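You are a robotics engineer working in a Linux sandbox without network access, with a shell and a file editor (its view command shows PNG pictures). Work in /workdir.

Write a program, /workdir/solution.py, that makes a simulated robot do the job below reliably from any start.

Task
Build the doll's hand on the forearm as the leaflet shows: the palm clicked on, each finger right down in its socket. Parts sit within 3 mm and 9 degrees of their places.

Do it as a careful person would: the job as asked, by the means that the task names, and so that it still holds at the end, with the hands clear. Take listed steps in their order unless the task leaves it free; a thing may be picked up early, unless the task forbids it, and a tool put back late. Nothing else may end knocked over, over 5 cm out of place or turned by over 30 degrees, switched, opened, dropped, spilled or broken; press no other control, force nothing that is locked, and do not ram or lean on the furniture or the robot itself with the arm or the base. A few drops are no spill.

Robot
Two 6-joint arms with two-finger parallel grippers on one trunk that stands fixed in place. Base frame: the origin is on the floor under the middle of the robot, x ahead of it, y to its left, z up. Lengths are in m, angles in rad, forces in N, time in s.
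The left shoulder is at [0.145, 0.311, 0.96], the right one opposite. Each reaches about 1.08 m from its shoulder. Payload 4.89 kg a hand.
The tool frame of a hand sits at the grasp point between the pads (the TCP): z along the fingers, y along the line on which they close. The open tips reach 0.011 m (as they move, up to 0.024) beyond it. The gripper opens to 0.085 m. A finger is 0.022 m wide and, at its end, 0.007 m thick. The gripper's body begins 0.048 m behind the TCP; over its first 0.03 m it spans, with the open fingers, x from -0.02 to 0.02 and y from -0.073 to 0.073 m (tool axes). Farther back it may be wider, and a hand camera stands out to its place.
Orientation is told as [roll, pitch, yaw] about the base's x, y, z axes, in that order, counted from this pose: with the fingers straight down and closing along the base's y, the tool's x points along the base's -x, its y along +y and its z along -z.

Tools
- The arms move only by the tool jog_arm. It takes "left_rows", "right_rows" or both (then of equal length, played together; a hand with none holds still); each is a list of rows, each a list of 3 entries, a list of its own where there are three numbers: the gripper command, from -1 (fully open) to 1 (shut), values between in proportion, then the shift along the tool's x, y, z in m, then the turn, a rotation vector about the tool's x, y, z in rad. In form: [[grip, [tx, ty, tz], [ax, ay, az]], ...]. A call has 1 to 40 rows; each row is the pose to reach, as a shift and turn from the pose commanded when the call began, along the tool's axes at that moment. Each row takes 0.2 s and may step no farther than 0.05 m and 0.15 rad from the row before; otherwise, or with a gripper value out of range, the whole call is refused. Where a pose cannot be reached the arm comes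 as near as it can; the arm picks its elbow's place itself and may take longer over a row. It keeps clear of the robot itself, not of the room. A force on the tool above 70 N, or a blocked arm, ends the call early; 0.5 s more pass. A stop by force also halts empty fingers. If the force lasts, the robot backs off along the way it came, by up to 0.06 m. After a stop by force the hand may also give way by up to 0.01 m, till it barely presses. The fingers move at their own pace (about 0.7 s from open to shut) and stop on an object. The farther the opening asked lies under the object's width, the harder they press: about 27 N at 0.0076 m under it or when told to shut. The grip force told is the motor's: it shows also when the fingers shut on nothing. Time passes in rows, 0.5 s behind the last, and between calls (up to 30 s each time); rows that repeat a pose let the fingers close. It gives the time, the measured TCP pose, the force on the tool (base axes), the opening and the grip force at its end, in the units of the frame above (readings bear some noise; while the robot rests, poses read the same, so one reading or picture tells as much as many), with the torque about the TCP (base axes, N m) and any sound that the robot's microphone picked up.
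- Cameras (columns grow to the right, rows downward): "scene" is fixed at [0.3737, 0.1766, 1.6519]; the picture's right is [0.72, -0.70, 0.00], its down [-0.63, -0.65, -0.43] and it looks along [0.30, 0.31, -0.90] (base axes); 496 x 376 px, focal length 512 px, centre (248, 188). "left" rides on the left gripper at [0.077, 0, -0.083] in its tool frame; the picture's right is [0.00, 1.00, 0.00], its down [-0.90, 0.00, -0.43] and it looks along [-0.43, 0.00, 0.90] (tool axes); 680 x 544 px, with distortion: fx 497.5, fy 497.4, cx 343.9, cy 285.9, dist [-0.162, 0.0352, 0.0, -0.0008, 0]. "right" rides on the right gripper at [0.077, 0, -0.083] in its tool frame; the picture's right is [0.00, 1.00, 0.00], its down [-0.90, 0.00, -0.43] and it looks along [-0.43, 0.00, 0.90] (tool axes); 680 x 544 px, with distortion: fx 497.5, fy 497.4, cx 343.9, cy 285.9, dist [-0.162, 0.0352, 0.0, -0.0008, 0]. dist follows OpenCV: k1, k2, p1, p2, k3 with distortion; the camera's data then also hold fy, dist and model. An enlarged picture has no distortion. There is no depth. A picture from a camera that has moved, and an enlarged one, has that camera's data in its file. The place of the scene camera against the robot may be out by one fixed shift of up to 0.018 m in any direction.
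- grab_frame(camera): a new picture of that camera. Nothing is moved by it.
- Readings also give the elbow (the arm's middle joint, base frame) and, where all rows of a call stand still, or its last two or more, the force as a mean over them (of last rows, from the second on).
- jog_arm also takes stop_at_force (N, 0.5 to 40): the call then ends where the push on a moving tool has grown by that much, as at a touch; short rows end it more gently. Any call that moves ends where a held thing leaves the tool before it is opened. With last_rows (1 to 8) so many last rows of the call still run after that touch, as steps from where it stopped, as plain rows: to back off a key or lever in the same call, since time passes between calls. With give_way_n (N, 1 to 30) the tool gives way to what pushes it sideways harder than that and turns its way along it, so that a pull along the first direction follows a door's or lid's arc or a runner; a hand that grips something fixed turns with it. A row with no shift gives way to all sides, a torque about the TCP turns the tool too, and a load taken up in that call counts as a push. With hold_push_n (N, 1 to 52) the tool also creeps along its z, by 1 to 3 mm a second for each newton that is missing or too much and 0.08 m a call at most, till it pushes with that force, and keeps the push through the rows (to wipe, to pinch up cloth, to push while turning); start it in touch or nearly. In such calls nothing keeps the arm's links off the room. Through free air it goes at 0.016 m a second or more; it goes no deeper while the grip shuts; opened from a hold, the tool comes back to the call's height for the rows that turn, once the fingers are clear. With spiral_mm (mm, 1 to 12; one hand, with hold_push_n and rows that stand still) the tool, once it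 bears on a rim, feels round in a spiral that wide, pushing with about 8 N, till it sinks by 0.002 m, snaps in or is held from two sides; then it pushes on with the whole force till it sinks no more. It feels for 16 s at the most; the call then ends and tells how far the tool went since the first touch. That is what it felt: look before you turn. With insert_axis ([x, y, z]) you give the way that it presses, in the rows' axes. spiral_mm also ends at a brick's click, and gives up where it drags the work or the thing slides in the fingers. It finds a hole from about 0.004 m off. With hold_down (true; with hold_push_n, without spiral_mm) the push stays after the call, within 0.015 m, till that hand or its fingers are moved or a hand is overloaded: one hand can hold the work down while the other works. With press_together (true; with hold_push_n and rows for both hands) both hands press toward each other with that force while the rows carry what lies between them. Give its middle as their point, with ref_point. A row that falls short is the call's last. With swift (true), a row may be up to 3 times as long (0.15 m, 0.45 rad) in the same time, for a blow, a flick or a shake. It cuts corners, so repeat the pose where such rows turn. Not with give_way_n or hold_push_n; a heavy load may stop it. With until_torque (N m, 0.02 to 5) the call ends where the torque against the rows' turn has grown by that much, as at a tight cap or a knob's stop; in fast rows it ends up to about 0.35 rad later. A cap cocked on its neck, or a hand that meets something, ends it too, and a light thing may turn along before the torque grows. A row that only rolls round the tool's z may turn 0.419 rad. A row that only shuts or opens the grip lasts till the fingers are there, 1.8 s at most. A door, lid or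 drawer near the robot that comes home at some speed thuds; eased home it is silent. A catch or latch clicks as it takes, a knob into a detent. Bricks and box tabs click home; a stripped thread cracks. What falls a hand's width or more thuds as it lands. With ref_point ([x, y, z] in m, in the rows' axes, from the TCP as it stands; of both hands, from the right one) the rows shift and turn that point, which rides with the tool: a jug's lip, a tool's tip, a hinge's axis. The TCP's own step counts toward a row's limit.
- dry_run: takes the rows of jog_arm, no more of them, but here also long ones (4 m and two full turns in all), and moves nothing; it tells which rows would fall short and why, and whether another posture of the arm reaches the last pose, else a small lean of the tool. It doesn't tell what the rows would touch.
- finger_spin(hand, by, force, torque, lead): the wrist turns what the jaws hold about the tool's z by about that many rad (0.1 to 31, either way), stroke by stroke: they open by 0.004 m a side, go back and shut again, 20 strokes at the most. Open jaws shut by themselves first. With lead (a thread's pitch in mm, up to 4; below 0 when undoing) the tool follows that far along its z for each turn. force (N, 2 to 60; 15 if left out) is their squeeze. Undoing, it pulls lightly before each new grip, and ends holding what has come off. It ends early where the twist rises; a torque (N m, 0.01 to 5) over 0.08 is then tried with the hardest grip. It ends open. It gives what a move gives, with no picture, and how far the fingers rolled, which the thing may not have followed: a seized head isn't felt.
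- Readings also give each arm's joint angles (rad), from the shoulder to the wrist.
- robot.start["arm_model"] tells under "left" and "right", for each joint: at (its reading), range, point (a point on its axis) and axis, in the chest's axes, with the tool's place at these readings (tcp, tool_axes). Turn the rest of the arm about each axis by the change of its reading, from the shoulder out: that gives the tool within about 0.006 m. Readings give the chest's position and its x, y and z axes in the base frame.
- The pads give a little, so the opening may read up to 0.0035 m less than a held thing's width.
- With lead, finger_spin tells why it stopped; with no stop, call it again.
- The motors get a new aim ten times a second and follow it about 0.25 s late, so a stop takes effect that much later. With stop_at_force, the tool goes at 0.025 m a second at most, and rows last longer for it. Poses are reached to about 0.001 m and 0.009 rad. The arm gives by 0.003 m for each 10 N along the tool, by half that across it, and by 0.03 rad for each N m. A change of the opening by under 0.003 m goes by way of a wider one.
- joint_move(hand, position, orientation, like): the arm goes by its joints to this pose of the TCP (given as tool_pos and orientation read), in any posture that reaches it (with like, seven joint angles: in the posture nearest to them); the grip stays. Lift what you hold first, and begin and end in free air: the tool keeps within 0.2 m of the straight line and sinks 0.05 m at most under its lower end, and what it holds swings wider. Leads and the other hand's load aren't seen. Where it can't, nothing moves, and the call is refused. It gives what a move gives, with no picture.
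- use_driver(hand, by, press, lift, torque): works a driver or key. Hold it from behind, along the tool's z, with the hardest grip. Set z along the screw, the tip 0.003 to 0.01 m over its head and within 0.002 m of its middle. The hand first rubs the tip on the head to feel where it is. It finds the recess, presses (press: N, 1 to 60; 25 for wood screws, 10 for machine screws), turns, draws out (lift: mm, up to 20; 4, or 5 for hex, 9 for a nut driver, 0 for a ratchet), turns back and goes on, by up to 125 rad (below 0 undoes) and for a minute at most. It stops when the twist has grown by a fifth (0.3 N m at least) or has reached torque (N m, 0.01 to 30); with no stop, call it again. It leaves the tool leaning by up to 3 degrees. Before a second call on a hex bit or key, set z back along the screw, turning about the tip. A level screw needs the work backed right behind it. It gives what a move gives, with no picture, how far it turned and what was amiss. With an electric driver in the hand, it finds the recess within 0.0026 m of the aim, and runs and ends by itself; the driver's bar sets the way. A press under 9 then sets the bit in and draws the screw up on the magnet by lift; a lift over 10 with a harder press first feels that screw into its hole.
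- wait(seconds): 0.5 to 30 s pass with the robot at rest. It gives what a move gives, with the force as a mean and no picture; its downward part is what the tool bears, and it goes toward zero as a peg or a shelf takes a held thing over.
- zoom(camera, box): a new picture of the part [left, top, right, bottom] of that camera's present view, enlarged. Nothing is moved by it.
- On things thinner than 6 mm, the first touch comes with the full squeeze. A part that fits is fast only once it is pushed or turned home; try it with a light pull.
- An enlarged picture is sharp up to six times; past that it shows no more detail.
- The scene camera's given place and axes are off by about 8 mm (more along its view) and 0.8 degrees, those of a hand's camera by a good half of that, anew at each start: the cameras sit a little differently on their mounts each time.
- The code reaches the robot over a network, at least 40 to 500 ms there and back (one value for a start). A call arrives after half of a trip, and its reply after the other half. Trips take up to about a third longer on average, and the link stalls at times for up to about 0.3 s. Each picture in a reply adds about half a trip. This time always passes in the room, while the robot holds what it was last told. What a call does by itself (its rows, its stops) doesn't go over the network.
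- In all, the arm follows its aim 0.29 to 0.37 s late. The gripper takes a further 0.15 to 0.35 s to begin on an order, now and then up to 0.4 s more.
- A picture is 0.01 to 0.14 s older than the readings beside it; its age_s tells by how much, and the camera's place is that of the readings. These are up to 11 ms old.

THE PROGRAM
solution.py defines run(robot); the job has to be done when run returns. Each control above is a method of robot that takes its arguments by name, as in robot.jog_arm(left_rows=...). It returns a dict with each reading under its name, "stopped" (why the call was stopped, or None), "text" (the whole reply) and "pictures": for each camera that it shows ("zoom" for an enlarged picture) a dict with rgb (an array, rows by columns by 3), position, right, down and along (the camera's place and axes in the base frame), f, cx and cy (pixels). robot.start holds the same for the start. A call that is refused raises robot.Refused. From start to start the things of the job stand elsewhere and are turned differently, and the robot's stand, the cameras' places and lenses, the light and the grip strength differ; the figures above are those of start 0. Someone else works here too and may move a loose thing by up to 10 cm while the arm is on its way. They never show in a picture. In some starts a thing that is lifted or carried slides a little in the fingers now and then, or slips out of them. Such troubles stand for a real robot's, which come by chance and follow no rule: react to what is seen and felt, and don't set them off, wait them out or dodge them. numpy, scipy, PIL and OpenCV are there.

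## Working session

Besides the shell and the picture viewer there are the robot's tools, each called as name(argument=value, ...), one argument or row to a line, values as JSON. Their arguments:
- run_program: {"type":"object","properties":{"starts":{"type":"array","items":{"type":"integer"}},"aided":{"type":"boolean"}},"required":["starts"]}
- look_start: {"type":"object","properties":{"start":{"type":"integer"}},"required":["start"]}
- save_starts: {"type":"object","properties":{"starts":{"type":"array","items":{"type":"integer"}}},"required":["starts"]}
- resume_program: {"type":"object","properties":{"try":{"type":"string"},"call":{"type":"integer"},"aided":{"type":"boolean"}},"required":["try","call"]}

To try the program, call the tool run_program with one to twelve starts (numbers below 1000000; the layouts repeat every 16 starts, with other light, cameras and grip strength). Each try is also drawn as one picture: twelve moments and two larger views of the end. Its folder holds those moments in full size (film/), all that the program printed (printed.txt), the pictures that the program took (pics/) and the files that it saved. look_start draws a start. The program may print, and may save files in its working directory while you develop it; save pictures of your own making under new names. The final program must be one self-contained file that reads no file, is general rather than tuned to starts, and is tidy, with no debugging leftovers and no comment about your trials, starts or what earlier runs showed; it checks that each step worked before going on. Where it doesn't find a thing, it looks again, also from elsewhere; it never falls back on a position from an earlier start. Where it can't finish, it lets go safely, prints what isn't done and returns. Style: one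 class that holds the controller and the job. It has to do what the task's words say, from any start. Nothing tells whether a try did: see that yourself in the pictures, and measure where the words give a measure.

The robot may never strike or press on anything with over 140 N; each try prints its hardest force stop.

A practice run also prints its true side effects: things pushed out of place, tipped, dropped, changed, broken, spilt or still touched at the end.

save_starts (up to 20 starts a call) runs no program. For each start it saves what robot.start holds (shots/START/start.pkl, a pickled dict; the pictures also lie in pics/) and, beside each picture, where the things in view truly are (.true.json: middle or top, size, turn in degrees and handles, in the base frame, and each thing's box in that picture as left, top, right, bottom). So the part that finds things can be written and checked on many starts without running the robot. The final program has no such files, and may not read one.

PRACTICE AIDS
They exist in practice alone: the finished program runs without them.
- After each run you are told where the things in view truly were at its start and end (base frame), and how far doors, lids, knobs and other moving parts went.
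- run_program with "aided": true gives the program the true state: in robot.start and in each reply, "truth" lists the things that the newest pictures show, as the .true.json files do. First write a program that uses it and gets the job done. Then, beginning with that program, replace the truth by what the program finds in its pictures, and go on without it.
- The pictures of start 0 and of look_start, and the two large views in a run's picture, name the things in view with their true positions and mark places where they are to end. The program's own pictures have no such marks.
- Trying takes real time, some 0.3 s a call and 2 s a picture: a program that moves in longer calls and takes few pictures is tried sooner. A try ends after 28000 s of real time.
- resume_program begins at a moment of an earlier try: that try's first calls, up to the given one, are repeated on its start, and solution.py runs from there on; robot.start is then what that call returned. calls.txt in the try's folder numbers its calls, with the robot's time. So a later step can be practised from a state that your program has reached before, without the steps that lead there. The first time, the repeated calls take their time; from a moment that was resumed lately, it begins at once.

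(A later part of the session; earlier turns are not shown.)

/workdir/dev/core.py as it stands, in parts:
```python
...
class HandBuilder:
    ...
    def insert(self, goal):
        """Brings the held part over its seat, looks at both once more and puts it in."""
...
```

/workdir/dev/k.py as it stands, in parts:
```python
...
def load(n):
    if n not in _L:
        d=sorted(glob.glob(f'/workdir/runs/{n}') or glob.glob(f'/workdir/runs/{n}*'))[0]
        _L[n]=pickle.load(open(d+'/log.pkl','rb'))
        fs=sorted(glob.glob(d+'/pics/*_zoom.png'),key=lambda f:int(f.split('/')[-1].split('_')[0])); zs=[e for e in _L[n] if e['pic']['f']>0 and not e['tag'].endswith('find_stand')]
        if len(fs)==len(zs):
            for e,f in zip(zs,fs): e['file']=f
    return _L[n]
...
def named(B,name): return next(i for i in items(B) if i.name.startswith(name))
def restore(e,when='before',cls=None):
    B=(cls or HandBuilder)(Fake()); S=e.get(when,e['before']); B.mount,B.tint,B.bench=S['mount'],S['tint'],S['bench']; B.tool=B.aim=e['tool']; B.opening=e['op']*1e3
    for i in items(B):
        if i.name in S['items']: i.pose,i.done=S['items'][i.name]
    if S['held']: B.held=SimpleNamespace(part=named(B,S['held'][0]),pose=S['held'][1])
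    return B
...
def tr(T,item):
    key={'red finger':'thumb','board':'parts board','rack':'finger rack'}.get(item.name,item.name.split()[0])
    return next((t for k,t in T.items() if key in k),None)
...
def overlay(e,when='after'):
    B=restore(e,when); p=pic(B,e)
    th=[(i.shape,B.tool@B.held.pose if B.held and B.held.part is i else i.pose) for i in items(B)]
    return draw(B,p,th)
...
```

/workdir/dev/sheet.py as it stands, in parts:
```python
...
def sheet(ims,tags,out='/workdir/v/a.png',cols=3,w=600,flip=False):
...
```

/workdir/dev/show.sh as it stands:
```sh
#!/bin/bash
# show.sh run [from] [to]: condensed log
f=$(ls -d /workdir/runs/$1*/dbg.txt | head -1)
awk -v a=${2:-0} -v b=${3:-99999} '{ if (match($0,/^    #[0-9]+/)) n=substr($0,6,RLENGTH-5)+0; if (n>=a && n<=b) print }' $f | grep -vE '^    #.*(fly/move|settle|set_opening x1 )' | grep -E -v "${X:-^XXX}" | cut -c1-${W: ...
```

run_program(
  starts=[4,5,6,7,8,9,10,11,12,13,14,15],
  aided=true,
)

```text
start 4: the program ran to its end; ended at 646 s after 308 calls; force stops 0; side effects: none; picture: runs/018_start4/film.png
truly, at the start (base frame, m): forearm stand middle [0.663, 0.391, 0.783], turned -121.0 degrees; lace cuff middle [0.653, 0.266, 0.743], turned -101.0 degrees; purple-tipped finger middle [0.632, 0.517, 0.761], turned -87.0 degrees; pink-tipped finger middle [0.635, 0.469, 0.758], turned -87.0 degrees; red-tipped thumb middle [0.679, 0.496, 0.757], turned -87.0 degrees; yellow-tipped finger middle [0.722, 0.523, 0.764], turned -87.0 degrees; green-tipped finger middle [0.725, 0.475, 0.762], turned -87.0 degrees; gold ring middle [0.789, 0.203, 0.734], turned -48.0 degrees; doll palm middle [0.711, 0.251, 0.762], turned -101.0 degrees; small parts board middle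 [0.657, 0.265, 0.74], turned -101.0 degrees; finger rack middle [0.679, 0.496, 0.74], turned -87.0 degrees; closed laptop middle [0.762, 0.746, 0.738], turned -9.0 degrees
truly, at the end (base frame, m): forearm stand middle [0.663, 0.391, 0.783], turned -121.0 degrees; lace cuff middle [0.663, 0.39, 0.809], turned -87.0 degrees; purple-tipped finger middle [0.688, 0.45, 0.749], turned -63.0 degrees; pink-tipped finger middle [0.675, 0.411, 0.871], turned -19.0 degrees; red-tipped thumb middle [0.646, 0.362, 0.852], turned -41.0 degrees; yellow-tipped finger middle [0.659, 0.386, 0.885], turned -21.0 degrees; green-tipped finger middle [0.668, 0.398, 0.879], turned -59.0 degrees; gold ring middle [0.789, 0.203, 0.734], turned -48.0 degrees; doll palm middle [0.661, 0.387, 0.846], turned -121.0 degrees
#187 setback: the purple finger slipped out
Stopped: the purple finger is nowhere to be seen. Not done: purple finger, ring
calls 308 pictures 110 t 646 cpu 26

start 5: the program ran to its end; ended at 534 s after 225 calls; force stops 0; side effects: none; picture: runs/018_start5/film.png
truly, at the start (base frame, m): forearm stand middle [0.634, 0.415, 0.783], turned -107.0 degrees; lace cuff middle [0.585, 0.293, 0.743], turned 162.0 degrees; purple-tipped finger middle [0.605, 0.557, 0.761], turned -99.0 degrees; pink-tipped finger middle [0.598, 0.51, 0.758], turned -99.0 degrees; red-tipped thumb middle [0.646, 0.527, 0.757], turned -99.0 degrees; yellow-tipped finger middle [0.694, 0.543, 0.764], turned -99.0 degrees; green-tipped finger middle [0.687, 0.496, 0.762], turned -99.0 degrees; gold ring middle [0.683, 0.212, 0.734], turned -165.0 degrees; doll palm middle [0.737, 0.245, 0.754], turned 155.0 degrees; finger rack middle [0.646, 0.527, 0.74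], turned -99.0 degrees; small parts board middle [0.607, 0.296, 0.74], turned -86.0 degrees; closed laptop middle [0.726, 0.782, 0.738], turned -9.0 degrees
truly, at the end (base frame, m): forearm stand middle [0.634, 0.415, 0.783], turned -107.0 degrees; lace cuff middle [0.634, 0.416, 0.809], turned 176.0 degrees; purple-tipped finger middle [0.628, 0.395, 0.878], turned -72.0 degrees; pink-tipped finger middle [0.641, 0.437, 0.872], turned -66.0 degrees; red-tipped thumb middle [0.624, 0.383, 0.852], turned -46.0 degrees; yellow-tipped finger middle [0.633, 0.409, 0.885], turned -73.0 degrees; green-tipped finger middle [0.637, 0.423, 0.879], turned -65.0 degrees; gold ring middle [0.633, 0.41, 0.874], turned -93.0 degrees; doll palm middle [0.633, 0.411, 0.846], turned -107.0 degrees; finger rack middle [0.645, 0.527, 0.74], turned -99.0 degrees; small parts board middle [0.607, 0.296, 0.74], turned -86.0 degrees
The hand is built.
calls 225 pictures 59 t 534 cpu 20

start 6: the program ran to its end; ended at 548 s after 256 calls; force stops 0; side effects: none; picture: runs/018_start6/film.png
truly, at the start (base frame, m): forearm stand middle [0.656, 0.37, 0.783], turned -78.0 degrees; lace cuff middle [0.604, 0.211, 0.741], turned 114.0 degrees; purple-tipped finger middle [0.647, 0.523, 0.761], turned -107.0 degrees; pink-tipped finger middle [0.633, 0.477, 0.758], turned -107.0 degrees; red-tipped thumb middle [0.683, 0.486, 0.757], turned -107.0 degrees; yellow-tipped finger middle [0.733, 0.496, 0.764], turned -107.0 degrees; green-tipped finger middle [0.719, 0.45, 0.762], turned -107.0 degrees; gold ring middle [0.659, 0.193, 0.734], turned 120.0 degrees; doll palm middle [0.698, 0.24, 0.762], turned -99.0 degrees; small parts board middle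 [0.643, 0.252, 0.74], turned -99.0 degrees; finger rack middle [0.683, 0.486, 0.74], turned -107.0 degrees
truly, at the end (base frame, m): forearm stand middle [0.656, 0.371, 0.783], turned -78.0 degrees; lace cuff middle [0.655, 0.37, 0.809], turned -136.0 degrees; purple-tipped finger middle [0.66, 0.35, 0.878], turned -91.0 degrees; pink-tipped finger middle [0.651, 0.393, 0.872], turned -58.0 degrees; red-tipped thumb middle [0.663, 0.337, 0.852], turned -22.0 degrees; yellow-tipped finger middle [0.657, 0.365, 0.885], turned -48.0 degrees; green-tipped finger middle [0.655, 0.379, 0.88], turned -44.0 degrees; gold ring middle [0.658, 0.365, 0.874], turned -133.0 degrees; doll palm middle [0.657, 0.367, 0.846], turned -78.0 degrees; small parts board middle [0.644, 0.252, 0.74], turned -99.0 degrees; finger rack middle [0.683, 0.487, 0.74], turned -107.0 degrees; hand leaflet middle [0.945, 0.372, 0.863], turned -115.0 degrees
#24 setback: there is no room to take the cuff
#217 setback: the ring is not where it was
The hand is built.
calls 256 pictures 73 t 548 cpu 40

start 7: the program ran to its end; ended at 577 s after 238 calls; force stops 0; side effects: none; picture: runs/018_start7/film.png
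truly, at the start (base frame, m): forearm stand middle [0.598, 0.381, 0.783], turned -98.0 degrees; lace cuff middle [0.757, 0.202, 0.735], turned 60.0 degrees; purple-tipped finger middle [0.608, 0.561, 0.761], turned -97.0 degrees; pink-tipped finger middle [0.603, 0.513, 0.758], turned -97.0 degrees; red-tipped thumb middle [0.65, 0.531, 0.757], turned -97.0 degrees; yellow-tipped finger middle [0.698, 0.55, 0.764], turned -97.0 degrees; green-tipped finger middle [0.692, 0.502, 0.762], turned -97.0 degrees; gold ring middle [0.527, 0.329, 0.738], turned 14.0 degrees; doll palm middle [0.663, 0.275, 0.762], turned -99.0 degrees; small parts board middle [0.608, 0.288, 0.74], turned -99.0 degrees; finger rack middle [0.65, 0.531, 0.74], turned -97.0 degrees
truly, at the end (base frame, m): forearm stand middle [0.598, 0.381, 0.783], turned -98.0 degrees; lace cuff middle [0.598, 0.381, 0.809], turned 65.0 degrees; purple-tipped finger middle [0.595, 0.359, 0.878], turned -87.0 degrees; pink-tipped finger middle [0.602, 0.404, 0.872], turned -66.0 degrees; red-tipped thumb middle [0.593, 0.348, 0.852], turned -19.0 degrees; yellow-tipped finger middle [0.597, 0.373, 0.885], turned -40.0 degrees; green-tipped finger middle [0.6, 0.39, 0.879], turned -20.0 degrees; gold ring middle [0.597, 0.374, 0.873], turned 86.0 degrees; doll palm middle [0.598, 0.377, 0.846], turned -98.0 degrees; small parts board middle [0.609, 0.285, 0.74], turned -97.0 degrees; finger rack middle [0.652, 0.532, 0.74], turned -95.0 degrees
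#210 setback: there is no room to take the ring
The hand is built.
calls 238 pictures 64 t 577 cpu 24

start 8: the program ran to its end; ended at 620 s after 256 calls; force stops 0; side effects: none; picture: runs/018_start8/film.png
truly, at the start (base frame, m): forearm stand middle [0.604, 0.39, 0.783], turned -124.0 degrees; lace cuff middle [0.567, 0.238, 0.739], turned 14.0 degrees; purple-tipped finger middle [0.605, 0.557, 0.761], turned -99.0 degrees; pink-tipped finger middle [0.598, 0.51, 0.758], turned -99.0 degrees; red-tipped thumb middle [0.646, 0.527, 0.757], turned -99.0 degrees; yellow-tipped finger middle [0.694, 0.543, 0.764], turned -99.0 degrees; green-tipped finger middle [0.687, 0.496, 0.762], turned -99.0 degrees; gold ring middle [0.593, 0.291, 0.742], turned -28.0 degrees; doll palm middle [0.659, 0.274, 0.762], turned -101.0 degrees; finger rack middle [0.646, 0.527, 0.74], turned -99.0 degrees; small parts board middle [0.605, 0.289, 0.74], turned -101.0 degrees
truly, at the end (base frame, m): forearm stand middle [0.604, 0.39, 0.783], turned -124.0 degrees; lace cuff middle [0.605, 0.39, 0.809], turned -48.0 degrees; purple-tipped finger middle [0.605, 0.557, 0.761], turned -99.0 degrees; pink-tipped finger middle [0.617, 0.409, 0.872], turned -96.0 degrees; red-tipped thumb middle [0.585, 0.362, 0.852], turned -56.0 degrees; yellow-tipped finger middle [0.769, 0.54, 0.734], turned 116.0 degrees; green-tipped finger middle [0.61, 0.397, 0.879], turned -49.0 degrees; gold ring middle [0.594, 0.291, 0.742], turned -28.0 degrees; doll palm middle [0.602, 0.386, 0.846], turned -124.0 degrees; small parts board middle [0.605, 0.289, 0.74], turned -101.0 degrees; finger rack middle [0.646, 0.527, 0.74], turned -99.0 degrees; hand leaflet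 middle [0.93, 0.418, 0.863], turned -108.0 degrees
#162 setback: the yellow finger slipped out
#215 setback: the yellow finger does not go in
#218 setback: the yellow finger slipped out
#229 setback: there is no room to take the yellow finger
#235 setback: there is no room to take the yellow finger
#241 setback: there is no room to take the yellow finger
#247 setback: there is no room to take the yellow finger
#253 setback: there is no room to take the yellow finger
Stopped: the yellow finger could not be put in place. Not done: yellow finger, purple finger, ring
calls 256 pictures 75 t 620 cpu 32

start 9: the program ran to its end; ended at 532 s after 225 calls; force stops 0; side effects: none; picture: runs/018_start9/film.png
truly, at the start (base frame, m): forearm stand middle [0.656, 0.389, 0.783], turned -98.0 degrees; lace cuff middle [0.606, 0.262, 0.743], turned 103.0 degrees; purple-tipped finger middle [0.662, 0.523, 0.761], turned -93.0 degrees; pink-tipped finger middle [0.659, 0.475, 0.758], turned -93.0 degrees; red-tipped thumb middle [0.705, 0.496, 0.757], turned -93.0 degrees; yellow-tipped finger middle [0.752, 0.518, 0.764], turned -93.0 degrees; green-tipped finger middle [0.749, 0.47, 0.762], turned -93.0 degrees; gold ring middle [0.798, 0.171, 0.734], turned -70.0 degrees; doll palm middle [0.678, 0.205, 0.762], turned -110.0 degrees; small parts board middle [0.643, 0.252, 0.74], turned -99.0 degrees; finger rack middle [0.705, 0.496, 0.74], turned -93.0 degrees
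truly, at the end (base frame, m): forearm stand middle [0.656, 0.39, 0.783], turned -98.0 degrees; lace cuff middle [0.657, 0.39, 0.809], turned 109.0 degrees; purple-tipped finger middle [0.653, 0.369, 0.878], turned -51.0 degrees; pink-tipped finger middle [0.659, 0.412, 0.872], turned -63.0 degrees; red-tipped thumb middle [0.651, 0.356, 0.852], turned -41.0 degrees; yellow-tipped finger middle [0.655, 0.383, 0.885], turned -50.0 degrees; green-tipped finger middle [0.657, 0.398, 0.88], turned -36.0 degrees; gold ring middle [0.655, 0.384, 0.873], turned 25.0 degrees; doll palm middle [0.655, 0.385, 0.846], turned -98.0 degrees; finger rack middle [0.705, 0.496, 0.74], turned -93.0 degrees; small parts board middle [0.643, 0.252, 0.74], turned -99.0 degrees
The hand is built.
calls 225 pictures 59 t 532 cpu 23

start 10: the program ran to its end; ended at 622 s after 250 calls; force stops 0; side effects: none; picture: runs/018_start10/film.png
truly, at the start (base frame, m): forearm stand middle [0.664, 0.376, 0.783], turned -68.0 degrees; lace cuff middle [0.605, 0.219, 0.743], turned -4.0 degrees; purple-tipped finger middle [0.636, 0.525, 0.761], turned -92.0 degrees; pink-tipped finger middle [0.634, 0.477, 0.758], turned -92.0 degrees; red-tipped thumb middle [0.68, 0.5, 0.757], turned -92.0 degrees; yellow-tipped finger middle [0.726, 0.522, 0.764], turned -92.0 degrees; green-tipped finger middle [0.724, 0.474, 0.762], turned -92.0 degrees; gold ring middle [0.576, 0.293, 0.742], turned -3.0 degrees; doll palm middle [0.771, 0.177, 0.754], turned -139.0 degrees; small parts board middle [0.643, 0.252, 0.74], turned -99.0 degrees
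truly, at the end (base frame, m): forearm stand middle [0.664, 0.376, 0.783], turned -68.0 degrees; lace cuff middle [0.664, 0.376, 0.809], turned 2.0 degrees; purple-tipped finger middle [0.671, 0.356, 0.878], turned -18.0 degrees; pink-tipped finger middle [0.655, 0.397, 0.872], turned -26.0 degrees; red-tipped thumb middle [0.676, 0.344, 0.852], turned 5.0 degrees; yellow-tipped finger middle [0.666, 0.37, 0.885], turned -27.0 degrees; green-tipped finger middle [0.661, 0.383, 0.88], turned -29.0 degrees; gold ring middle [0.576, 0.293, 0.742], turned -3.0 degrees; doll palm middle [0.665, 0.372, 0.846], turned -68.0 degrees; small parts board middle [0.643, 0.252, 0.74], turned -99.0 degrees; finger rack middle [0.681, 0.5, 0.74], turned -92.0 degrees; hand leaflet middle [0.976, 0.385, 0.863], turned -102.0 degrees
#210 setback: the ring is not where it was
#217 setback: there is no room to take the ring
#223 setback: there is no room to take the ring
#229 setback: there is no room to take the ring
#235 setback: there is no room to take the ring
#241 setback: there is no room to take the ring
#247 setback: there is no room to take the ring
Stopped: the ring could not be put in place. Not done: ring
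calls 250 pictures 77 t 622 cpu 65

start 11: the program ran to its end; ended at 741 s after 520 calls; force stops 0; side effects: none; picture: runs/018_start11/film.png
truly, at the start (base frame, m): forearm stand middle [0.825, 0.206, 0.783], turned -162.0 degrees; lace cuff middle [0.717, 0.071, 0.74], turned -175.0 degrees; purple-tipped finger middle [0.934, 0.316, 0.761], turned -146.0 degrees; pink-tipped finger middle [0.894, 0.289, 0.758], turned -146.0 degrees; red-tipped thumb middle [0.939, 0.265, 0.757], turned -146.0 degrees; yellow-tipped finger middle [0.984, 0.242, 0.764], turned -146.0 degrees; gold ring middle [0.66, 0.122, 0.734], turned -22.0 degrees; doll palm middle [0.787, -0.021, 0.754], turned 49.0 degrees; small parts board middle [0.753, 0.112, 0.74], turned -133.0 degrees; finger rack middle [0.939, 0.265, 0.74], turned -146.0 degrees
truly, at the end (base frame, m): forearm stand middle [0.825, 0.206, 0.783], turned -162.0 degrees; lace cuff middle [0.824, 0.207, 0.809], turned 147.0 degrees; purple-tipped finger middle [0.87, 0.253, 0.747], turned 25.0 degrees; pink-tipped finger middle [0.847, 0.213, 0.872], turned -155.0 degrees; red-tipped thumb middle [0.793, 0.196, 0.852], turned 118.0 degrees; yellow-tipped finger middle [0.819, 0.204, 0.885], turned -133.0 degrees; green-tipped finger middle [0.833, 0.209, 0.88], turned -87.0 degrees; doll palm middle [0.821, 0.205, 0.846], turned -162.0 degrees; hand leaflet middle [1.087, -0.022, 0.863], turned -151.0 degrees; small parts board middle [0.753, 0.112, 0.74], turned -133.0 degrees; finger rack middle [0.94, 0.265, 0.74], turned -146.0 degrees
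#190 setback: the purple finger slipped out
_arm(left_rows=[[self.grip, s[:3, 3].tolist(), rotvec(s).tolist()] for s in steps], **options)
  File "solution.py", line 1079, in call
    raise RuntimeError('call budget')
RuntimeError: call budget

calls 520 pictures 215 t 741 cpu 44

start 12: the program ran to its end; ended at 535 s after 223 calls; force stops 0; side effects: none; picture: runs/018_start12/film.png
truly, at the start (base frame, m): forearm stand middle [0.627, 0.337, 0.783], turned -99.0 degrees; lace cuff middle [0.63, 0.211, 0.743], turned -106.0 degrees; purple-tipped finger middle [0.608, 0.493, 0.761], turned -97.0 degrees; pink-tipped finger middle [0.601, 0.445, 0.758], turned -97.0 degrees; red-tipped thumb middle [0.649, 0.463, 0.757], turned -97.0 degrees; yellow-tipped finger middle [0.697, 0.481, 0.764], turned -97.0 degrees; green-tipped finger middle [0.691, 0.434, 0.762], turned -97.0 degrees; gold ring middle [0.55, 0.199, 0.742], turned -169.0 degrees; doll palm middle [0.686, 0.19, 0.762], turned -106.0 degrees; small parts board middle [0.634, 0.209, 0.74], turned -106.0 degrees; finger rack middle [0.649, 0.463, 0.74], turned -97.0 degrees
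truly, at the end (base frame, m): forearm stand middle [0.627, 0.337, 0.783], turned -99.0 degrees; lace cuff middle [0.628, 0.337, 0.809], turned -99.0 degrees; purple-tipped finger middle [0.624, 0.316, 0.878], turned -52.0 degrees; pink-tipped finger middle [0.631, 0.36, 0.872], turned -42.0 degrees; red-tipped thumb middle [0.622, 0.304, 0.852], turned -22.0 degrees; yellow-tipped finger middle [0.626, 0.331, 0.885], turned -69.0 degrees; green-tipped finger middle [0.628, 0.346, 0.88], turned -42.0 degrees; gold ring middle [0.627, 0.331, 0.874], turned -72.0 degrees; doll palm middle [0.626, 0.333, 0.846], turned -99.0 degrees; finger rack middle [0.648, 0.463, 0.74], turned -98.0 degrees; small parts board middle [0.634, 0.209, 0.74], turned -106.0 degrees
The hand is built.
calls 223 pictures 59 t 535 cpu 21

start 13: the program ran to its end; ended at 500 s after 226 calls; force stops 0; side effects: none; picture: runs/018_start13/film.png
truly, at the start (base frame, m): forearm stand middle [0.65, 0.373, 0.783], turned -106.0 degrees; lace cuff middle [0.604, 0.265, 0.743], turned 80.0 degrees; purple-tipped finger middle [0.66, 0.535, 0.761], turned -118.0 degrees; pink-tipped finger middle [0.637, 0.493, 0.758], turned -118.0 degrees; red-tipped thumb middle [0.688, 0.493, 0.757], turned -118.0 degrees; yellow-tipped finger middle [0.739, 0.493, 0.764], turned -118.0 degrees; green-tipped finger middle [0.716, 0.451, 0.762], turned -118.0 degrees; gold ring middle [0.585, 0.202, 0.734], turned -23.0 degrees; doll palm middle [0.714, 0.201, 0.762], turned -86.0 degrees; finger rack middle [0.688, 0.493, 0.74], turned -118.0 degrees; small parts board middle [0.65, 0.25, 0.74], turned -103.0 degrees
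truly, at the end (base frame, m): forearm stand middle [0.65, 0.373, 0.783], turned -106.0 degrees; lace cuff middle [0.65, 0.374, 0.809], turned 95.0 degrees; purple-tipped finger middle [0.644, 0.353, 0.878], turned -83.0 degrees; pink-tipped finger middle [0.656, 0.395, 0.872], turned -74.0 degrees; red-tipped thumb middle [0.64, 0.341, 0.852], turned -84.0 degrees; yellow-tipped finger middle [0.648, 0.367, 0.885], turned -73.0 degrees; green-tipped finger middle [0.652, 0.382, 0.88], turned -70.0 degrees; gold ring middle [0.648, 0.368, 0.873], turned -25.0 degrees; doll palm middle [0.649, 0.37, 0.846], turned -106.0 degrees; finger rack middle [0.688, 0.493, 0.74], turned -118.0 degrees; small parts board middle [0.65, 0.25, 0.74], turned -103.0 degrees
The hand is built.
calls 226 pictures 59 t 500 cpu 20

start 14: the program ran to its end; ended at 532 s after 243 calls; force stops 0; side effects: none; picture: runs/018_start14/film.png
truly, at the start (base frame, m): forearm stand middle [0.657, 0.376, 0.783], turned -110.0 degrees; lace cuff middle [0.77, 0.185, 0.735], turned -126.0 degrees; purple-tipped finger middle [0.66, 0.517, 0.761], turned -104.0 degrees; pink-tipped finger middle [0.649, 0.471, 0.758], turned -104.0 degrees; red-tipped thumb middle [0.698, 0.483, 0.757], turned -104.0 degrees; yellow-tipped finger middle [0.748, 0.496, 0.764], turned -104.0 degrees; green-tipped finger middle [0.736, 0.449, 0.762], turned -104.0 degrees; gold ring middle [0.573, 0.344, 0.734], turned 142.0 degrees; doll palm middle [0.677, 0.185, 0.754], turned -61.0 degrees; small parts board middle [0.643, 0.252, 0.74], turned -99.0 degrees; finger rack middle [0.698, 0.483, 0.74], turned -104.0 degrees
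truly, at the end (base frame, m): forearm stand middle [0.657, 0.376, 0.783], turned -110.0 degrees; lace cuff middle [0.658, 0.376, 0.809], turned -141.0 degrees; purple-tipped finger middle [0.65, 0.356, 0.878], turned -73.0 degrees; pink-tipped finger middle [0.666, 0.397, 0.871], turned -94.0 degrees; red-tipped thumb middle [0.645, 0.344, 0.852], turned -55.0 degrees; yellow-tipped finger middle [0.656, 0.37, 0.885], turned -33.0 degrees; green-tipped finger middle [0.66, 0.384, 0.88], turned -55.0 degrees; gold ring middle [0.656, 0.369, 0.874], turned 165.0 degrees; doll palm middle [0.656, 0.372, 0.846], turned -111.0 degrees; finger rack middle [0.697, 0.483, 0.74], turned -104.0 degrees; small parts board middle [0.643, 0.252, 0.74], turned -99.0 degrees
#28 setback: the cuff is not where it was
The hand is built.
calls 243 pictures 66 t 532 cpu 23

start 15: the program ran to its end; ended at 562 s after 248 calls; force stops 0; side effects: none; picture: runs/018_start15/film.png
truly, at the start (base frame, m): forearm stand middle [0.844, 0.199, 0.783], turned -175.0 degrees; lace cuff middle [0.69, 0.07, 0.735], turned 127.0 degrees; purple-tipped finger middle [0.922, 0.316, 0.761], turned -144.0 degrees; pink-tipped finger middle [0.883, 0.288, 0.758], turned -144.0 degrees; red-tipped thumb middle [0.929, 0.266, 0.757], turned -144.0 degrees; yellow-tipped finger middle [0.975, 0.243, 0.764], turned -144.0 degrees; green-tipped finger middle [0.936, 0.215, 0.762], turned -144.0 degrees; gold ring middle [0.709, 0.184, 0.742], turned 140.0 degrees; doll palm middle [0.752, 0.052, 0.762], turned -73.0 degrees; small parts board middle [0.733, 0.123, 0.74], turned -144.0 degrees
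truly, at the end (base frame, m): forearm stand middle [0.844, 0.199, 0.783], turned -175.0 degrees; lace cuff middle [0.843, 0.2, 0.809], turned 87.0 degrees; purple-tipped finger middle [0.822, 0.198, 0.878], turned -133.0 degrees; pink-tipped finger middle [0.867, 0.201, 0.872], turned -124.0 degrees; red-tipped thumb middle [0.81, 0.197, 0.852], turned 105.0 degrees; yellow-tipped finger middle [0.838, 0.199, 0.885], turned -125.0 degrees; green-tipped finger middle [0.852, 0.2, 0.88], turned -54.0 degrees; gold ring middle [0.838, 0.2, 0.874], turned -128.0 degrees; doll palm middle [0.84, 0.199, 0.846], turned -175.0 degrees; finger rack middle [0.929, 0.265, 0.74], turned -144.0 degrees; small parts board middle [0.733, 0.123, 0.74], turned -144.0 degrees; hand leaflet middle [1.062, -0.009, 0.863], turned -153.0 degrees; closed laptop middle [1.167, 0.389, 0.738], turned -54.0 degrees
#213 setback: the ring is not where it was
The hand is built.
calls 248 pictures 66 t 562 cpu 26
```

```bash
cd /workdir; F='finger: |^        (board|rack|cuff|palm|ring)|take_stock|^    #.*PIC'; W=250 X="$F" dev/show.sh 018_start4 176 190; echo; W=250 X="$F" dev/show.sh 018_start11 180 191; echo;  W=250 X="$F" dev/show.sh 018_start8 154 230
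```

```text
  inspect [0.4s] purple finger [ 0.4  0.8 -0.6] tilt 0 yaw 4 (true 0 -86 age 0)
  plan [0.2s] cost 3.8 opening 18 in part [-6.  0. 57.] z [0.0, 0.0, -1.0] take [22.9  0.3  0.2 -4.3] put [ 3.5 -6.9  9.9 39.8]
    #180 t=406 grasp/fly/creep/move x19 at [625.3 516.5 833.8] rpy [ 0.  0. 19.] err [ 0.6  0.9 -0.4] [-4.  1. -3.] F [-1.3, -0.2, 0.2] op 0.0178 {'stop_at_force': 6}  
    #182 t=408 grasp/creep/move x4 at [625.9 516.2 823.9] rpy [ 0.  0. 19.] err [-0.2  0.4 -0.5] [-4.  2. -2.] F [-0.2, 0.2, -1.1] op 0.0178 {'stop_at_force': 6}  
    #183 t=411 grasp/creep/move x6 at [625.  515.7 793.5] rpy [ 0.  0. 19.] err [ 0.7  0.1 -0.1] [ 2. -3. -2.] F [0.5, 0.5, -0.3] op 0.0178 {'stop_at_force': 6}  
    #184 t=413 grasp/set_opening x4 at [625.  515.7 793.6] rpy [ 0.  0. 19.] err [ 0.5  0.1 -0.2] [ 1. -2. -2.] F [-0.5, 0.3, 0.3] op 0.0085   
  grasp [0.1s] op 8.5 [ 0.3  0.9 -0.6] tilt 0 yaw 19 (true 2 -86 age 0)
    #185 t=415 lift/move x7 at [625.9 515.2 812.5] rpy [ 0.  0. 19.] err [-0.2 -0.6  1. ] [ 1. -2. -1.] F [-0.5, 0.2, 0.7] op 0.008   
       TEXT t: 419.8 |  [-0.234, 0.351, 0.0, 1.534, 1.861, 1.557, 0.623]
  SETBACK the purple finger slipped out
  track_stand [0.3s] True q 0.27 [ 0.2 -0.1  0.8] tilt 0 yaw -122 (true 0 -121 age 0)
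  follow_stand [0.4s] [ 0.2 -0.1  0.8] tilt 0 yaw -122 (true 0 -121 age 0)
===== purple finger

  inspect [0.3s] purple finger [ 1.1 -0.1 -0.7] tilt 0 yaw 5 (true 0 -145 age 0)
  plan [0.3s] cost 4.5 opening 18 in part [-10.2   0.   54.8] z [0.26, 0.0, -0.97] take [  1.5 -14.6   1.1   3.3] put [ -9.6 -25.5   8.4  10.1]
    #183 t=418 grasp/fly/creep/move x20 at [914.5 314.  829.1] rpy [  0. -15.   5.] err [0.7 0.2 0.6] [-0.  1. -5.] F [-0.2, 1.3, -0.3] op 0.0174 {'stop_at_force': 6}  
    #185 t=420 grasp/creep/move x4 at [917.1 314.8 820.3] rpy [  0. -15.   5.] err [ 0.7  0.7 -0.3] [-1.  2. -5.] F [0.3, -0.4, -0.5] op 0.0174 {'stop_at_force': 6}  
    #186 t=423 grasp/creep/move x6 at [925.1 315.9 790.3] rpy [  0. -15.   5.] err [0.5 1.  0.8] [1. 2. 3.] F [0.1, -0.1, -0.7] op 0.0174 {'stop_at_force': 6}  
    #187 t=425 grasp/set_opening x4 at [925.1 315.9 790.3] rpy [  0. -15.   5.] err [0.4 0.7 0.6] [0. 1. 3.] F [-0.4, -0.6, 0.3] op 0.0082   
  grasp [0.1s] op 8.2 [ 1.3 -0.1 -0.7] tilt 0 yaw 5 (true 1 -145 age 0)
    #188 t=427 lift/move x7 at [925.3 314.8 810.8] rpy [  0. -15.   5.] err [ 0.2 -0.5 -0.1] [0. 1. 2.] F [-0.5, -0.6, 0.7] op 0.0082   
  SETBACK the purple finger slipped out

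    #155 t=384 grasp/fly/creep/move x17 at [687.3 541.3 840.2] rpy [-0.  0. 18.] err [2.2 0.5 0.2] [ 5.  1. -6.] F [-0.6, 0.3, -0.7] op 0.0175 {'stop_at_force': 6}  
    #157 t=386 grasp/creep/move x4 at [689.4 541.5 829. ] rpy [ 0.  0. 18.] err [-0.2 -0.2  1.4] [-4.  0.  5.] F [0.2, -0.4, 0.6] op 0.0175 {'stop_at_force': 6}  
    #158 t=389 grasp/creep/move x6 at [691.7 542.1 799.8] rpy [ 0.  0. 18.] err [-2.5 -0.3  0.6] [-4.  0.  5.] F [-1.2, 0.4, -0.2] op 0.0175 {'stop_at_force': 6}  
    #159 t=391 grasp/set_opening x4 at [691.8 542.1 799.8] rpy [ 0.  0. 18.] err [-0.1 -0.  -0. ] [0. 0. 0.] F [-0.6, 0.6, -0.5] op 0.0084   
  grasp [0.1s] op 8.4 [-0.1  0.3 -1.1] tilt 0 yaw 18 (true 0 -99 age 0)
    #160 t=394 lift/move x7 at [689.3 543.9 818.3] rpy [ 0. -0. 18.] err [1.8 2.5 1.5] [ 0. -2. -0.] F [-0.7, 0.8, 0.8] op 0.0084   
       TEXT t: 397.9 |  [-0.278, 0.258, 0.0, 1.667, 1.908, 1.562, 0.38]
  SETBACK the yellow finger slipped out
  track_stand [0.3s] True q 0.21 [ 0.8 -0.3  0.9] tilt 0 yaw -124 (true 0 -124 age 0)
  follow_stand [0.4s] [ 0.8 -0.3  0.9] tilt 0 yaw -124 (true 0 -124 age 0)
===== yellow finger
  track_stand [0.1s] True q 0.73 [ 0.4 -0.7  0.9] tilt 0 yaw -124 (true 0 -124 age 0)
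  check [0.2s] 
  inspect [0.4s] yellow finger [-0.7  0.4  1.3] tilt 92 yaw -20 (true 90 5 age 0)
  plan [1.0s] cost 10.8 opening 13.0 in part [-23.3   0.   47. ] z [0.97, 0.0, -0.26] take [ 23.9   2.  -17.3  69.3] put [ 10.1 -75.4   0.6  -0.2]
    #176 t=439 grasp/fly/creep/move x23 at [660.3 475.5 797.7] rpy [-4. 17. 93.] err [-0.1 -0.9 -1.7] [-2. -1. -6.] F [1.0, -0.3, 0.5] op 0.0128 {'stop_at_force': 6}  
    #178 t=442 grasp/creep/move x4 at [662.5 471.4 786.5] rpy [-5. 17. 93.] err [ 0.3 -1.6  0.2] [ 7. -3.  3.] F [-0.4, -0.7, 0.6] op 0.0128 {'stop_at_force': 6}  
    #179 t=444 grasp/creep/move x6 at [661.4 462.9 757.4] rpy [-4. 17. 93.] err [-0.1  2.3  0.3] [-2. -1. -1.] F [0.1, 0.0, -0.8] op 0.0128 {'stop_at_force': 6}  
    #180 t=446 grasp/set_opening x4 at [661.4 463.  757.6] rpy [-4. 17. 93.] err [-0.  -0.  -0.2] [-1. -2.  0.] F [0.7, 0.0, 0.5] op 0.0083   
  grasp [0.1s] op 8.3 [-0.5 -0.1  1.1] tilt 92 yaw -19 (true 90 6 age 0)
    #181 t=448 lift/move x7 at [662.4 463.4 776.6] rpy [-4. 17. 93.] err [-0.6 -1.   0.8] [-1.  0. -0.] F [-0.5, 0.2, 0.5] op 0.0083   
  track_held [0.0s] q [0.87, 0.87, 0.88] in hand [39.5 -0.  34.4] moved [ 0.1 -0.  -0.3] [ 0.  0. -0.] vs truth [-0.3  0.3  1.3] tilt 77 yaw 9 (true 75 -74 age 0)
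  track_stand [0.1s] True q 0.86 [ 0.7 -0.4  0.9] tilt 0 yaw -124 (true 0 -124 age 0)
    #187 t=464 insert/fly/creep/move x9 at [578.8 379.6 961.2] rpy [  1. -76.  10.] err [ 0.6 -0.2  0.7] [-0. -3. -1.] F [0.1, 0.3, 0.0] op 0.0081 {'stop_at_force': 6}  
    #188 t=467 insert/creep/move x7 at [578.2 379.6 924.6] rpy [  1. -76.  10.] err [-0.6 -0.3 -0.4] [-0. -3. -1.] F [-0.2, 0.0, 0.7] op 0.0081 {'stop_at_force': 6}  
  track_held [0.0s] q [0.63, 0.63, 0.64] in hand [39.5 -0.1 35.4] moved [ 0.1 -0.1  0.7] [ 0.   0.  -0.1] vs truth [-1.1  0.1 -1. ] tilt 1 yaw 11 (true 2 -63 age 0)
  track_stand [0.0s] False q 0.00 [ 0.7 -0.4  0.9] tilt 0 yaw -124 (true 0 -124 age 0)
    #192 t=476 insert/look_over_stand/fly/creep/move x9 at [646.7 396.1 964.2] rpy [ 0.  1. 11.] err [ 0.7 -0.4 -0. ] [-2. -4.  0.] F [0.1, -0.5, 0.2] op 0.0081 {'stop_at_force': 6}  
  track_held [0.0s] q [0.86, 0.86, 0.86] in hand [39.5  0.  34.5] moved [ 0.1  0.1 -0.1] [ 0.  0. -0.] vs truth [-0.6 -0.3  2.1] tilt 76 yaw 11 (true 74 -74 age 0)
  track_stand [0.1s] True q 0.90 [ 0.6 -0.3  0.9] tilt 0 yaw -124 (true 0 -124 age 0)
    #196 t=485 insert/fly/creep/move x9 at [578.  379.6 961.5] rpy [  2. -75.   9.] err [ 0.4 -0.   0.1] [-3. -1. -1.] F [0.2, -0.3, 0.5] op 0.0081 {'stop_at_force': 6}  
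    #197 t=488 insert/creep/move x7 at [578.5 380.  923.8] rpy [  2. -75.   9.] err [0.1 0.  0.3] [-3. -1. -1.] F [0.1, 1.0, -0.5] op 0.0081 {'stop_at_force': 6}  
  track_held [0.0s] q [0.64, 0.62, 0.38] in hand [39.5  0.1 35.8] moved [0.1 0.1 1.2] [ 0.  0. -0.] vs truth [-0.5 -0.2 -1. ] tilt 1 yaw 11 (true 2 -64 age 0)
  track_stand [0.0s] False q 0.00 [ 0.6 -0.3  0.9] tilt 0 yaw -124 (true 0 -124 age 0)
    #201 t=497 insert/look_over_stand/fly/creep/move x9 at [648.7 396.1 964.5] rpy [ 0.  2. 10.] err [-1.3 -0.8  0. ] [-2.  3.  3.] F [0.4, 0.4, 0.3] op 0.0081 {'stop_at_force': 6}  
  track_held [0.0s] q [0.85, 0.85, 0.85] in hand [39.5  0.3 34.5] moved [ 0.1  0.3 -0.1] [-0.  0. -0.] vs truth [-0.9 -0.   2.5] tilt 77 yaw 11 (true 75 -75 age 0)
  track_stand [0.0s] True q 0.88 [ 0.7 -0.1  0.9] tilt 0 yaw -124 (true 0 -124 age 0)
    #205 t=506 insert/fly/creep/move x9 at [578.2 380.1 962. ] rpy [  1. -75.   9.] err [-0.1  0.5  0.2] [-3. -2. -0.] F [0.6, 0.1, 0.7] op 0.0081 {'stop_at_force': 6}  
    #206 t=509 insert/creep/move x7 at [578.1 379.8 924.7] rpy [  1. -75.   9.] err [-0.7  0.  -0.4] [-3. -2. -0.] F [0.5, -0.8, 0.5] op 0.0081 {'stop_at_force': 6}  
  track_held [0.0s] q [0.58, 0.58, 0.58] in hand [39.5  0.4 35.7] moved [0.1 0.4 1. ] [-0.  0.  0.] vs truth [-1.1 -0.1 -1. ] tilt 1 yaw 11 (true 3 -64 age 0)
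  track_stand [0.0s] False q 0.00 [ 0.7 -0.1  0.9] tilt 0 yaw -124 (true 0 -124 age 0)
    #210 t=518 insert/look_over_stand/fly/creep/move x9 at [645.9 398.1 964.8] rpy [-0.  1. 11.] err [ 1.2  1.4 -0.3] [ 2. -1. -0.] F [0.8, 0.2, 0.4] op 0.0081 {'stop_at_force': 6}  
  track_held [0.0s] q [0.67, 0.67, 0.67] in hand [39.5  0.4 35.8] moved [0.1 0.4 1.2] [-0.  0.  0.] vs truth [-1.6 -0.1  1.4] tilt 76 yaw 10 (true 74 -75 age 0)
  track_stand [0.0s] True q 0.90 [ 0.6 -0.3  0.9] tilt 0 yaw -124 (true 0 -124 age 0)
    #214 t=527 insert/fly/creep/move x9 at [577.6 377.1 961.2] rpy [  2. -75.   8.] err [ 0.9 -2.1  0.7] [3. 1. 6.] F [-0.4, -0.1, 0.1] op 0.0081 {'stop_at_force': 6}  
    #215 t=529 insert/move x2 at [576.9 379.9 949.1] rpy [  0. -75.  10.] err [-1.8  0.7 -0.3] [-3.  1. -5.] F [-0.6, -0.4, -0.8] op 0.0081   
  SETBACK the yellow finger does not go in
    #218 t=543 set_down/fly/creep/move x35 at [660.3 494.8 889.1] rpy [-5. 17. 93.] err [  36.6   -8.4 -125.7] [ 4. -2.  3.] F [0.5, -0.5, -0.4] op 0.0002 {'stop_at_force': 6} stopped in row 17 (left hand): the held thing left the tool; the commanded
  SETBACK the yellow finger slipped out
  track_stand [0.3s] True q 0.14 [ 0.7 -0.4  0.9] tilt 0 yaw -124 (true 0 -124 age 0)
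  follow_stand [0.4s] [ 0.7 -0.4  0.9] tilt 0 yaw -124 (true 0 -124 age 0)
===== yellow finger
  track_stand [0.1s] True q 0.72 [ 0.3 -0.3  0.9] tilt 0 yaw -124 (true 0 -124 age 0)
  check [0.2s] 
  inspect [0.4s] yellow finger [-0.3  0.1 -0.6] tilt 91 yaw -54 (true 90 116 age 0)
  plan [0.7s] None
  plan [0.7s] None
  SETBACK there is no room to take the yellow finger
```

```bash
cd /workdir/dev; cat > /tmp/a.py <<'E'
import sys; sys.path.insert(0,'/workdir/dev')
from k import *
S=[];names=[]
for run,n in [('018_start4',187),('018_start11',190)]:
    L=load(run); k=0
    for i,e in enumerate(L):
        if e['n']>n and k<6:
            k+=1; S.append(overlay(e)); names.append(f"{run}:{i} {e['tag'].split('/')[-1]}")
            t=tr(e['T'],named(restore(e),'purple')); print(run,i,e['n'],e['tag'],t)
sheet(S,names,cols=4,w=480,flip=True)
E
python3 /tmp/a.py; cd ..; W=200 X='^    #.*(fly|creep)|^        (board|rack|ring)' dev/show.sh 018_start4 188 230 | grep -v PIC | head -40
```

```text
018_start4 50 189 recover/follow_stand {'name': 'purple-tipped finger', 'centre': [0.688, 0.45, 0.749], 'size': [0.008, 0.008, 0.048], 'yaw': -63.0, 'tilt': 137, 'foot_top_z': [0.728, 0.769], 'at': 422.4}
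018_start4 51 191 build/build/check {'name': 'purple-tipped finger', 'centre': [0.688, 0.45, 0.749], 'size': [0.008, 0.008, 0.048], 'yaw': -63.0, 'tilt': 137, 'foot_top_z': [0.728, 0.769], 'at': 427.5}
018_start4 52 193 build/build/locate {'name': 'purple-tipped finger', 'centre': [0.688, 0.45, 0.749], 'size': [0.008, 0.008, 0.048], 'yaw': -63.0, 'tilt': 137, 'foot_top_z': [0.728, 0.769], 'at': 432.3}
018_start4 53 195 build/build/locate/inspect/look_twice {'name': 'purple-tipped finger', 'centre': [0.688, 0.45, 0.749], 'size': [0.008, 0.008, 0.048], 'yaw': -63.0, 'tilt': 137, 'foot_top_z': [0.728, 0.769], 'at': 436.8}
018_start4 54 197 build/build/locate/inspect/look_twice {'name': 'purple-tipped finger', 'centre': [0.688, 0.45, 0.749], 'size': [0.008, 0.008, 0.048], 'yaw': -63.0, 'tilt': 137, 'foot_top_z': [0.728, 0.769], 'at': 439.0}
018_start4 55 199 build/build/locate {'name': 'purple-tipped finger', 'centre': [0.688, 0.45, 0.749], 'size': [0.008, 0.008, 0.048], 'yaw': -63.0, 'tilt': 137, 'foot_top_z': [0.728, 0.769], 'at': 443.7}
018_start11 50 192 recover/follow_stand {'name': 'purple-tipped finger', 'centre': [0.87, 0.253, 0.747], 'size': [0.008, 0.008, 0.048], 'yaw': 25.0, 'tilt': 131, 'foot_top_z': [0.728, 0.766], 'at': 432.5}
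018_start11 51 194 build/build/check {'name': 'purple-tipped finger', 'centre': [0.87, 0.253, 0.747], 'size': [0.008, 0.008, 0.048], 'yaw': 25.0, 'tilt': 131, 'foot_top_z': [0.728, 0.766], 'at': 438.2}
018_start11 52 196 build/build/locate {'name': 'purple-tipped finger', 'centre': [0.87, 0.253, 0.747], 'size': [0.008, 0.008, 0.048], 'yaw': 25.0, 'tilt': 131, 'foot_top_z': [0.728, 0.766], 'at': 443.7}
018_start11 53 198 build/build/locate {'name': 'purple-tipped finger', 'centre': [0.87, 0.253, 0.747], 'size': [0.008, 0.008, 0.048], 'yaw': 25.0, 'tilt': 131, 'foot_top_z': [0.728, 0.766], 'at': 445.6}
018_start11 54 200 build/build/locate {'name': 'purple-tipped finger', 'centre': [0.87, 0.253, 0.747], 'size': [0.008, 0.008, 0.048], 'yaw': 25.0, 'tilt': 131, 'foot_top_z': [0.728, 0.766], 'at': 447.9}
018_start11 55 202 build/build/locate {'name': 'purple-tipped finger', 'centre': [0.87, 0.253, 0.747], 'size': [0.008, 0.008, 0.048], 'yaw': 25.0, 'tilt': 131, 'foot_top_z': [0.728, 0.766], 'at': 450.8}
  track_stand [0.3s] True q 0.27 [ 0.2 -0.1  0.8] tilt 0 yaw -122 (true 0 -121 age 0)
  follow_stand [0.4s] [ 0.2 -0.1  0.8] tilt 0 yaw -122 (true 0 -121 age 0)
===== purple finger
  track_stand [0.1s] True q 0.76 [-0.2  0.4  0.8] tilt 0 yaw -121 (true 0 -121 age 0)
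  check [0.2s] 
        cuff: done True offset [0.6 0.2 0.5] [-0.3  1.2  0.5] tilt 0 yaw -121 (true 0 -87 age 0)
        palm: done True offset [0.8 0.8 1.2] [-1.2  1.5  0.8] tilt 1 yaw -122 (true 0 -121 age 0)
        pink finger: done True offset [1.3 0.4 5. ] [-0.4  0.3  1.2] tilt 26 yaw -122 (true 26 -19 age 0)
        red finger: done True offset [1.2 0.3 4.8] [-0.7  0.5  0.5] tilt 47 yaw -121 (true 47 -41 age 0)
        green finger: done True offset [-0.1  0.3  1.7] [-0.2  0.7  0.1] tilt 11 yaw -121 (true 10 -59 age 0)
        yellow finger: done True offset [-0.4  0.2  1.8] [ 1.2 -0.3 -1. ] tilt 2 yaw -121 (true 0 -21 age 0) q [0.83, 0.81, 0.47, 0.73, 0.73, 0.41, 0.07, 0.07, 0.07]
  take_stock [0.2s] 
        purple finger: [ 3.3  1.4 -9.3] tilt 88 yaw -111 (true 137 -63 age 0)
  take_stock [0.0s] 
  inspect [0.3s] purple finger None
  take_stock [0.0s] 
  take_stock [0.0s] 
  take_stock [0.0s] 
  take_stock [0.2s] 
        purple finger: [ 222.6 -197.4   -6.2] tilt 101 yaw 131 (true 137 -63 age 0)
  take_stock [0.0s] 
  inspect [0.1s] purple finger None
  take_stock [0.0s] 
  take_stock [0.2s] 
        purple finger: [ 5.2  0.6 -7.9] tilt 93 yaw 55 (true 137 -63 age 0)
  take_stock [0.0s] 
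  inspect [0.3s] purple finger None
  take_stock [0.0s] 
  take_stock [0.0s] 
  take_stock [0.1s] 
  take_stock [0.0s] 
  take_stock [0.1s] 
  take_stock [0.0s] 
  take_stock [0.0s] 
  take_stock [0.0s] 
  take_stock [0.0s] 
```

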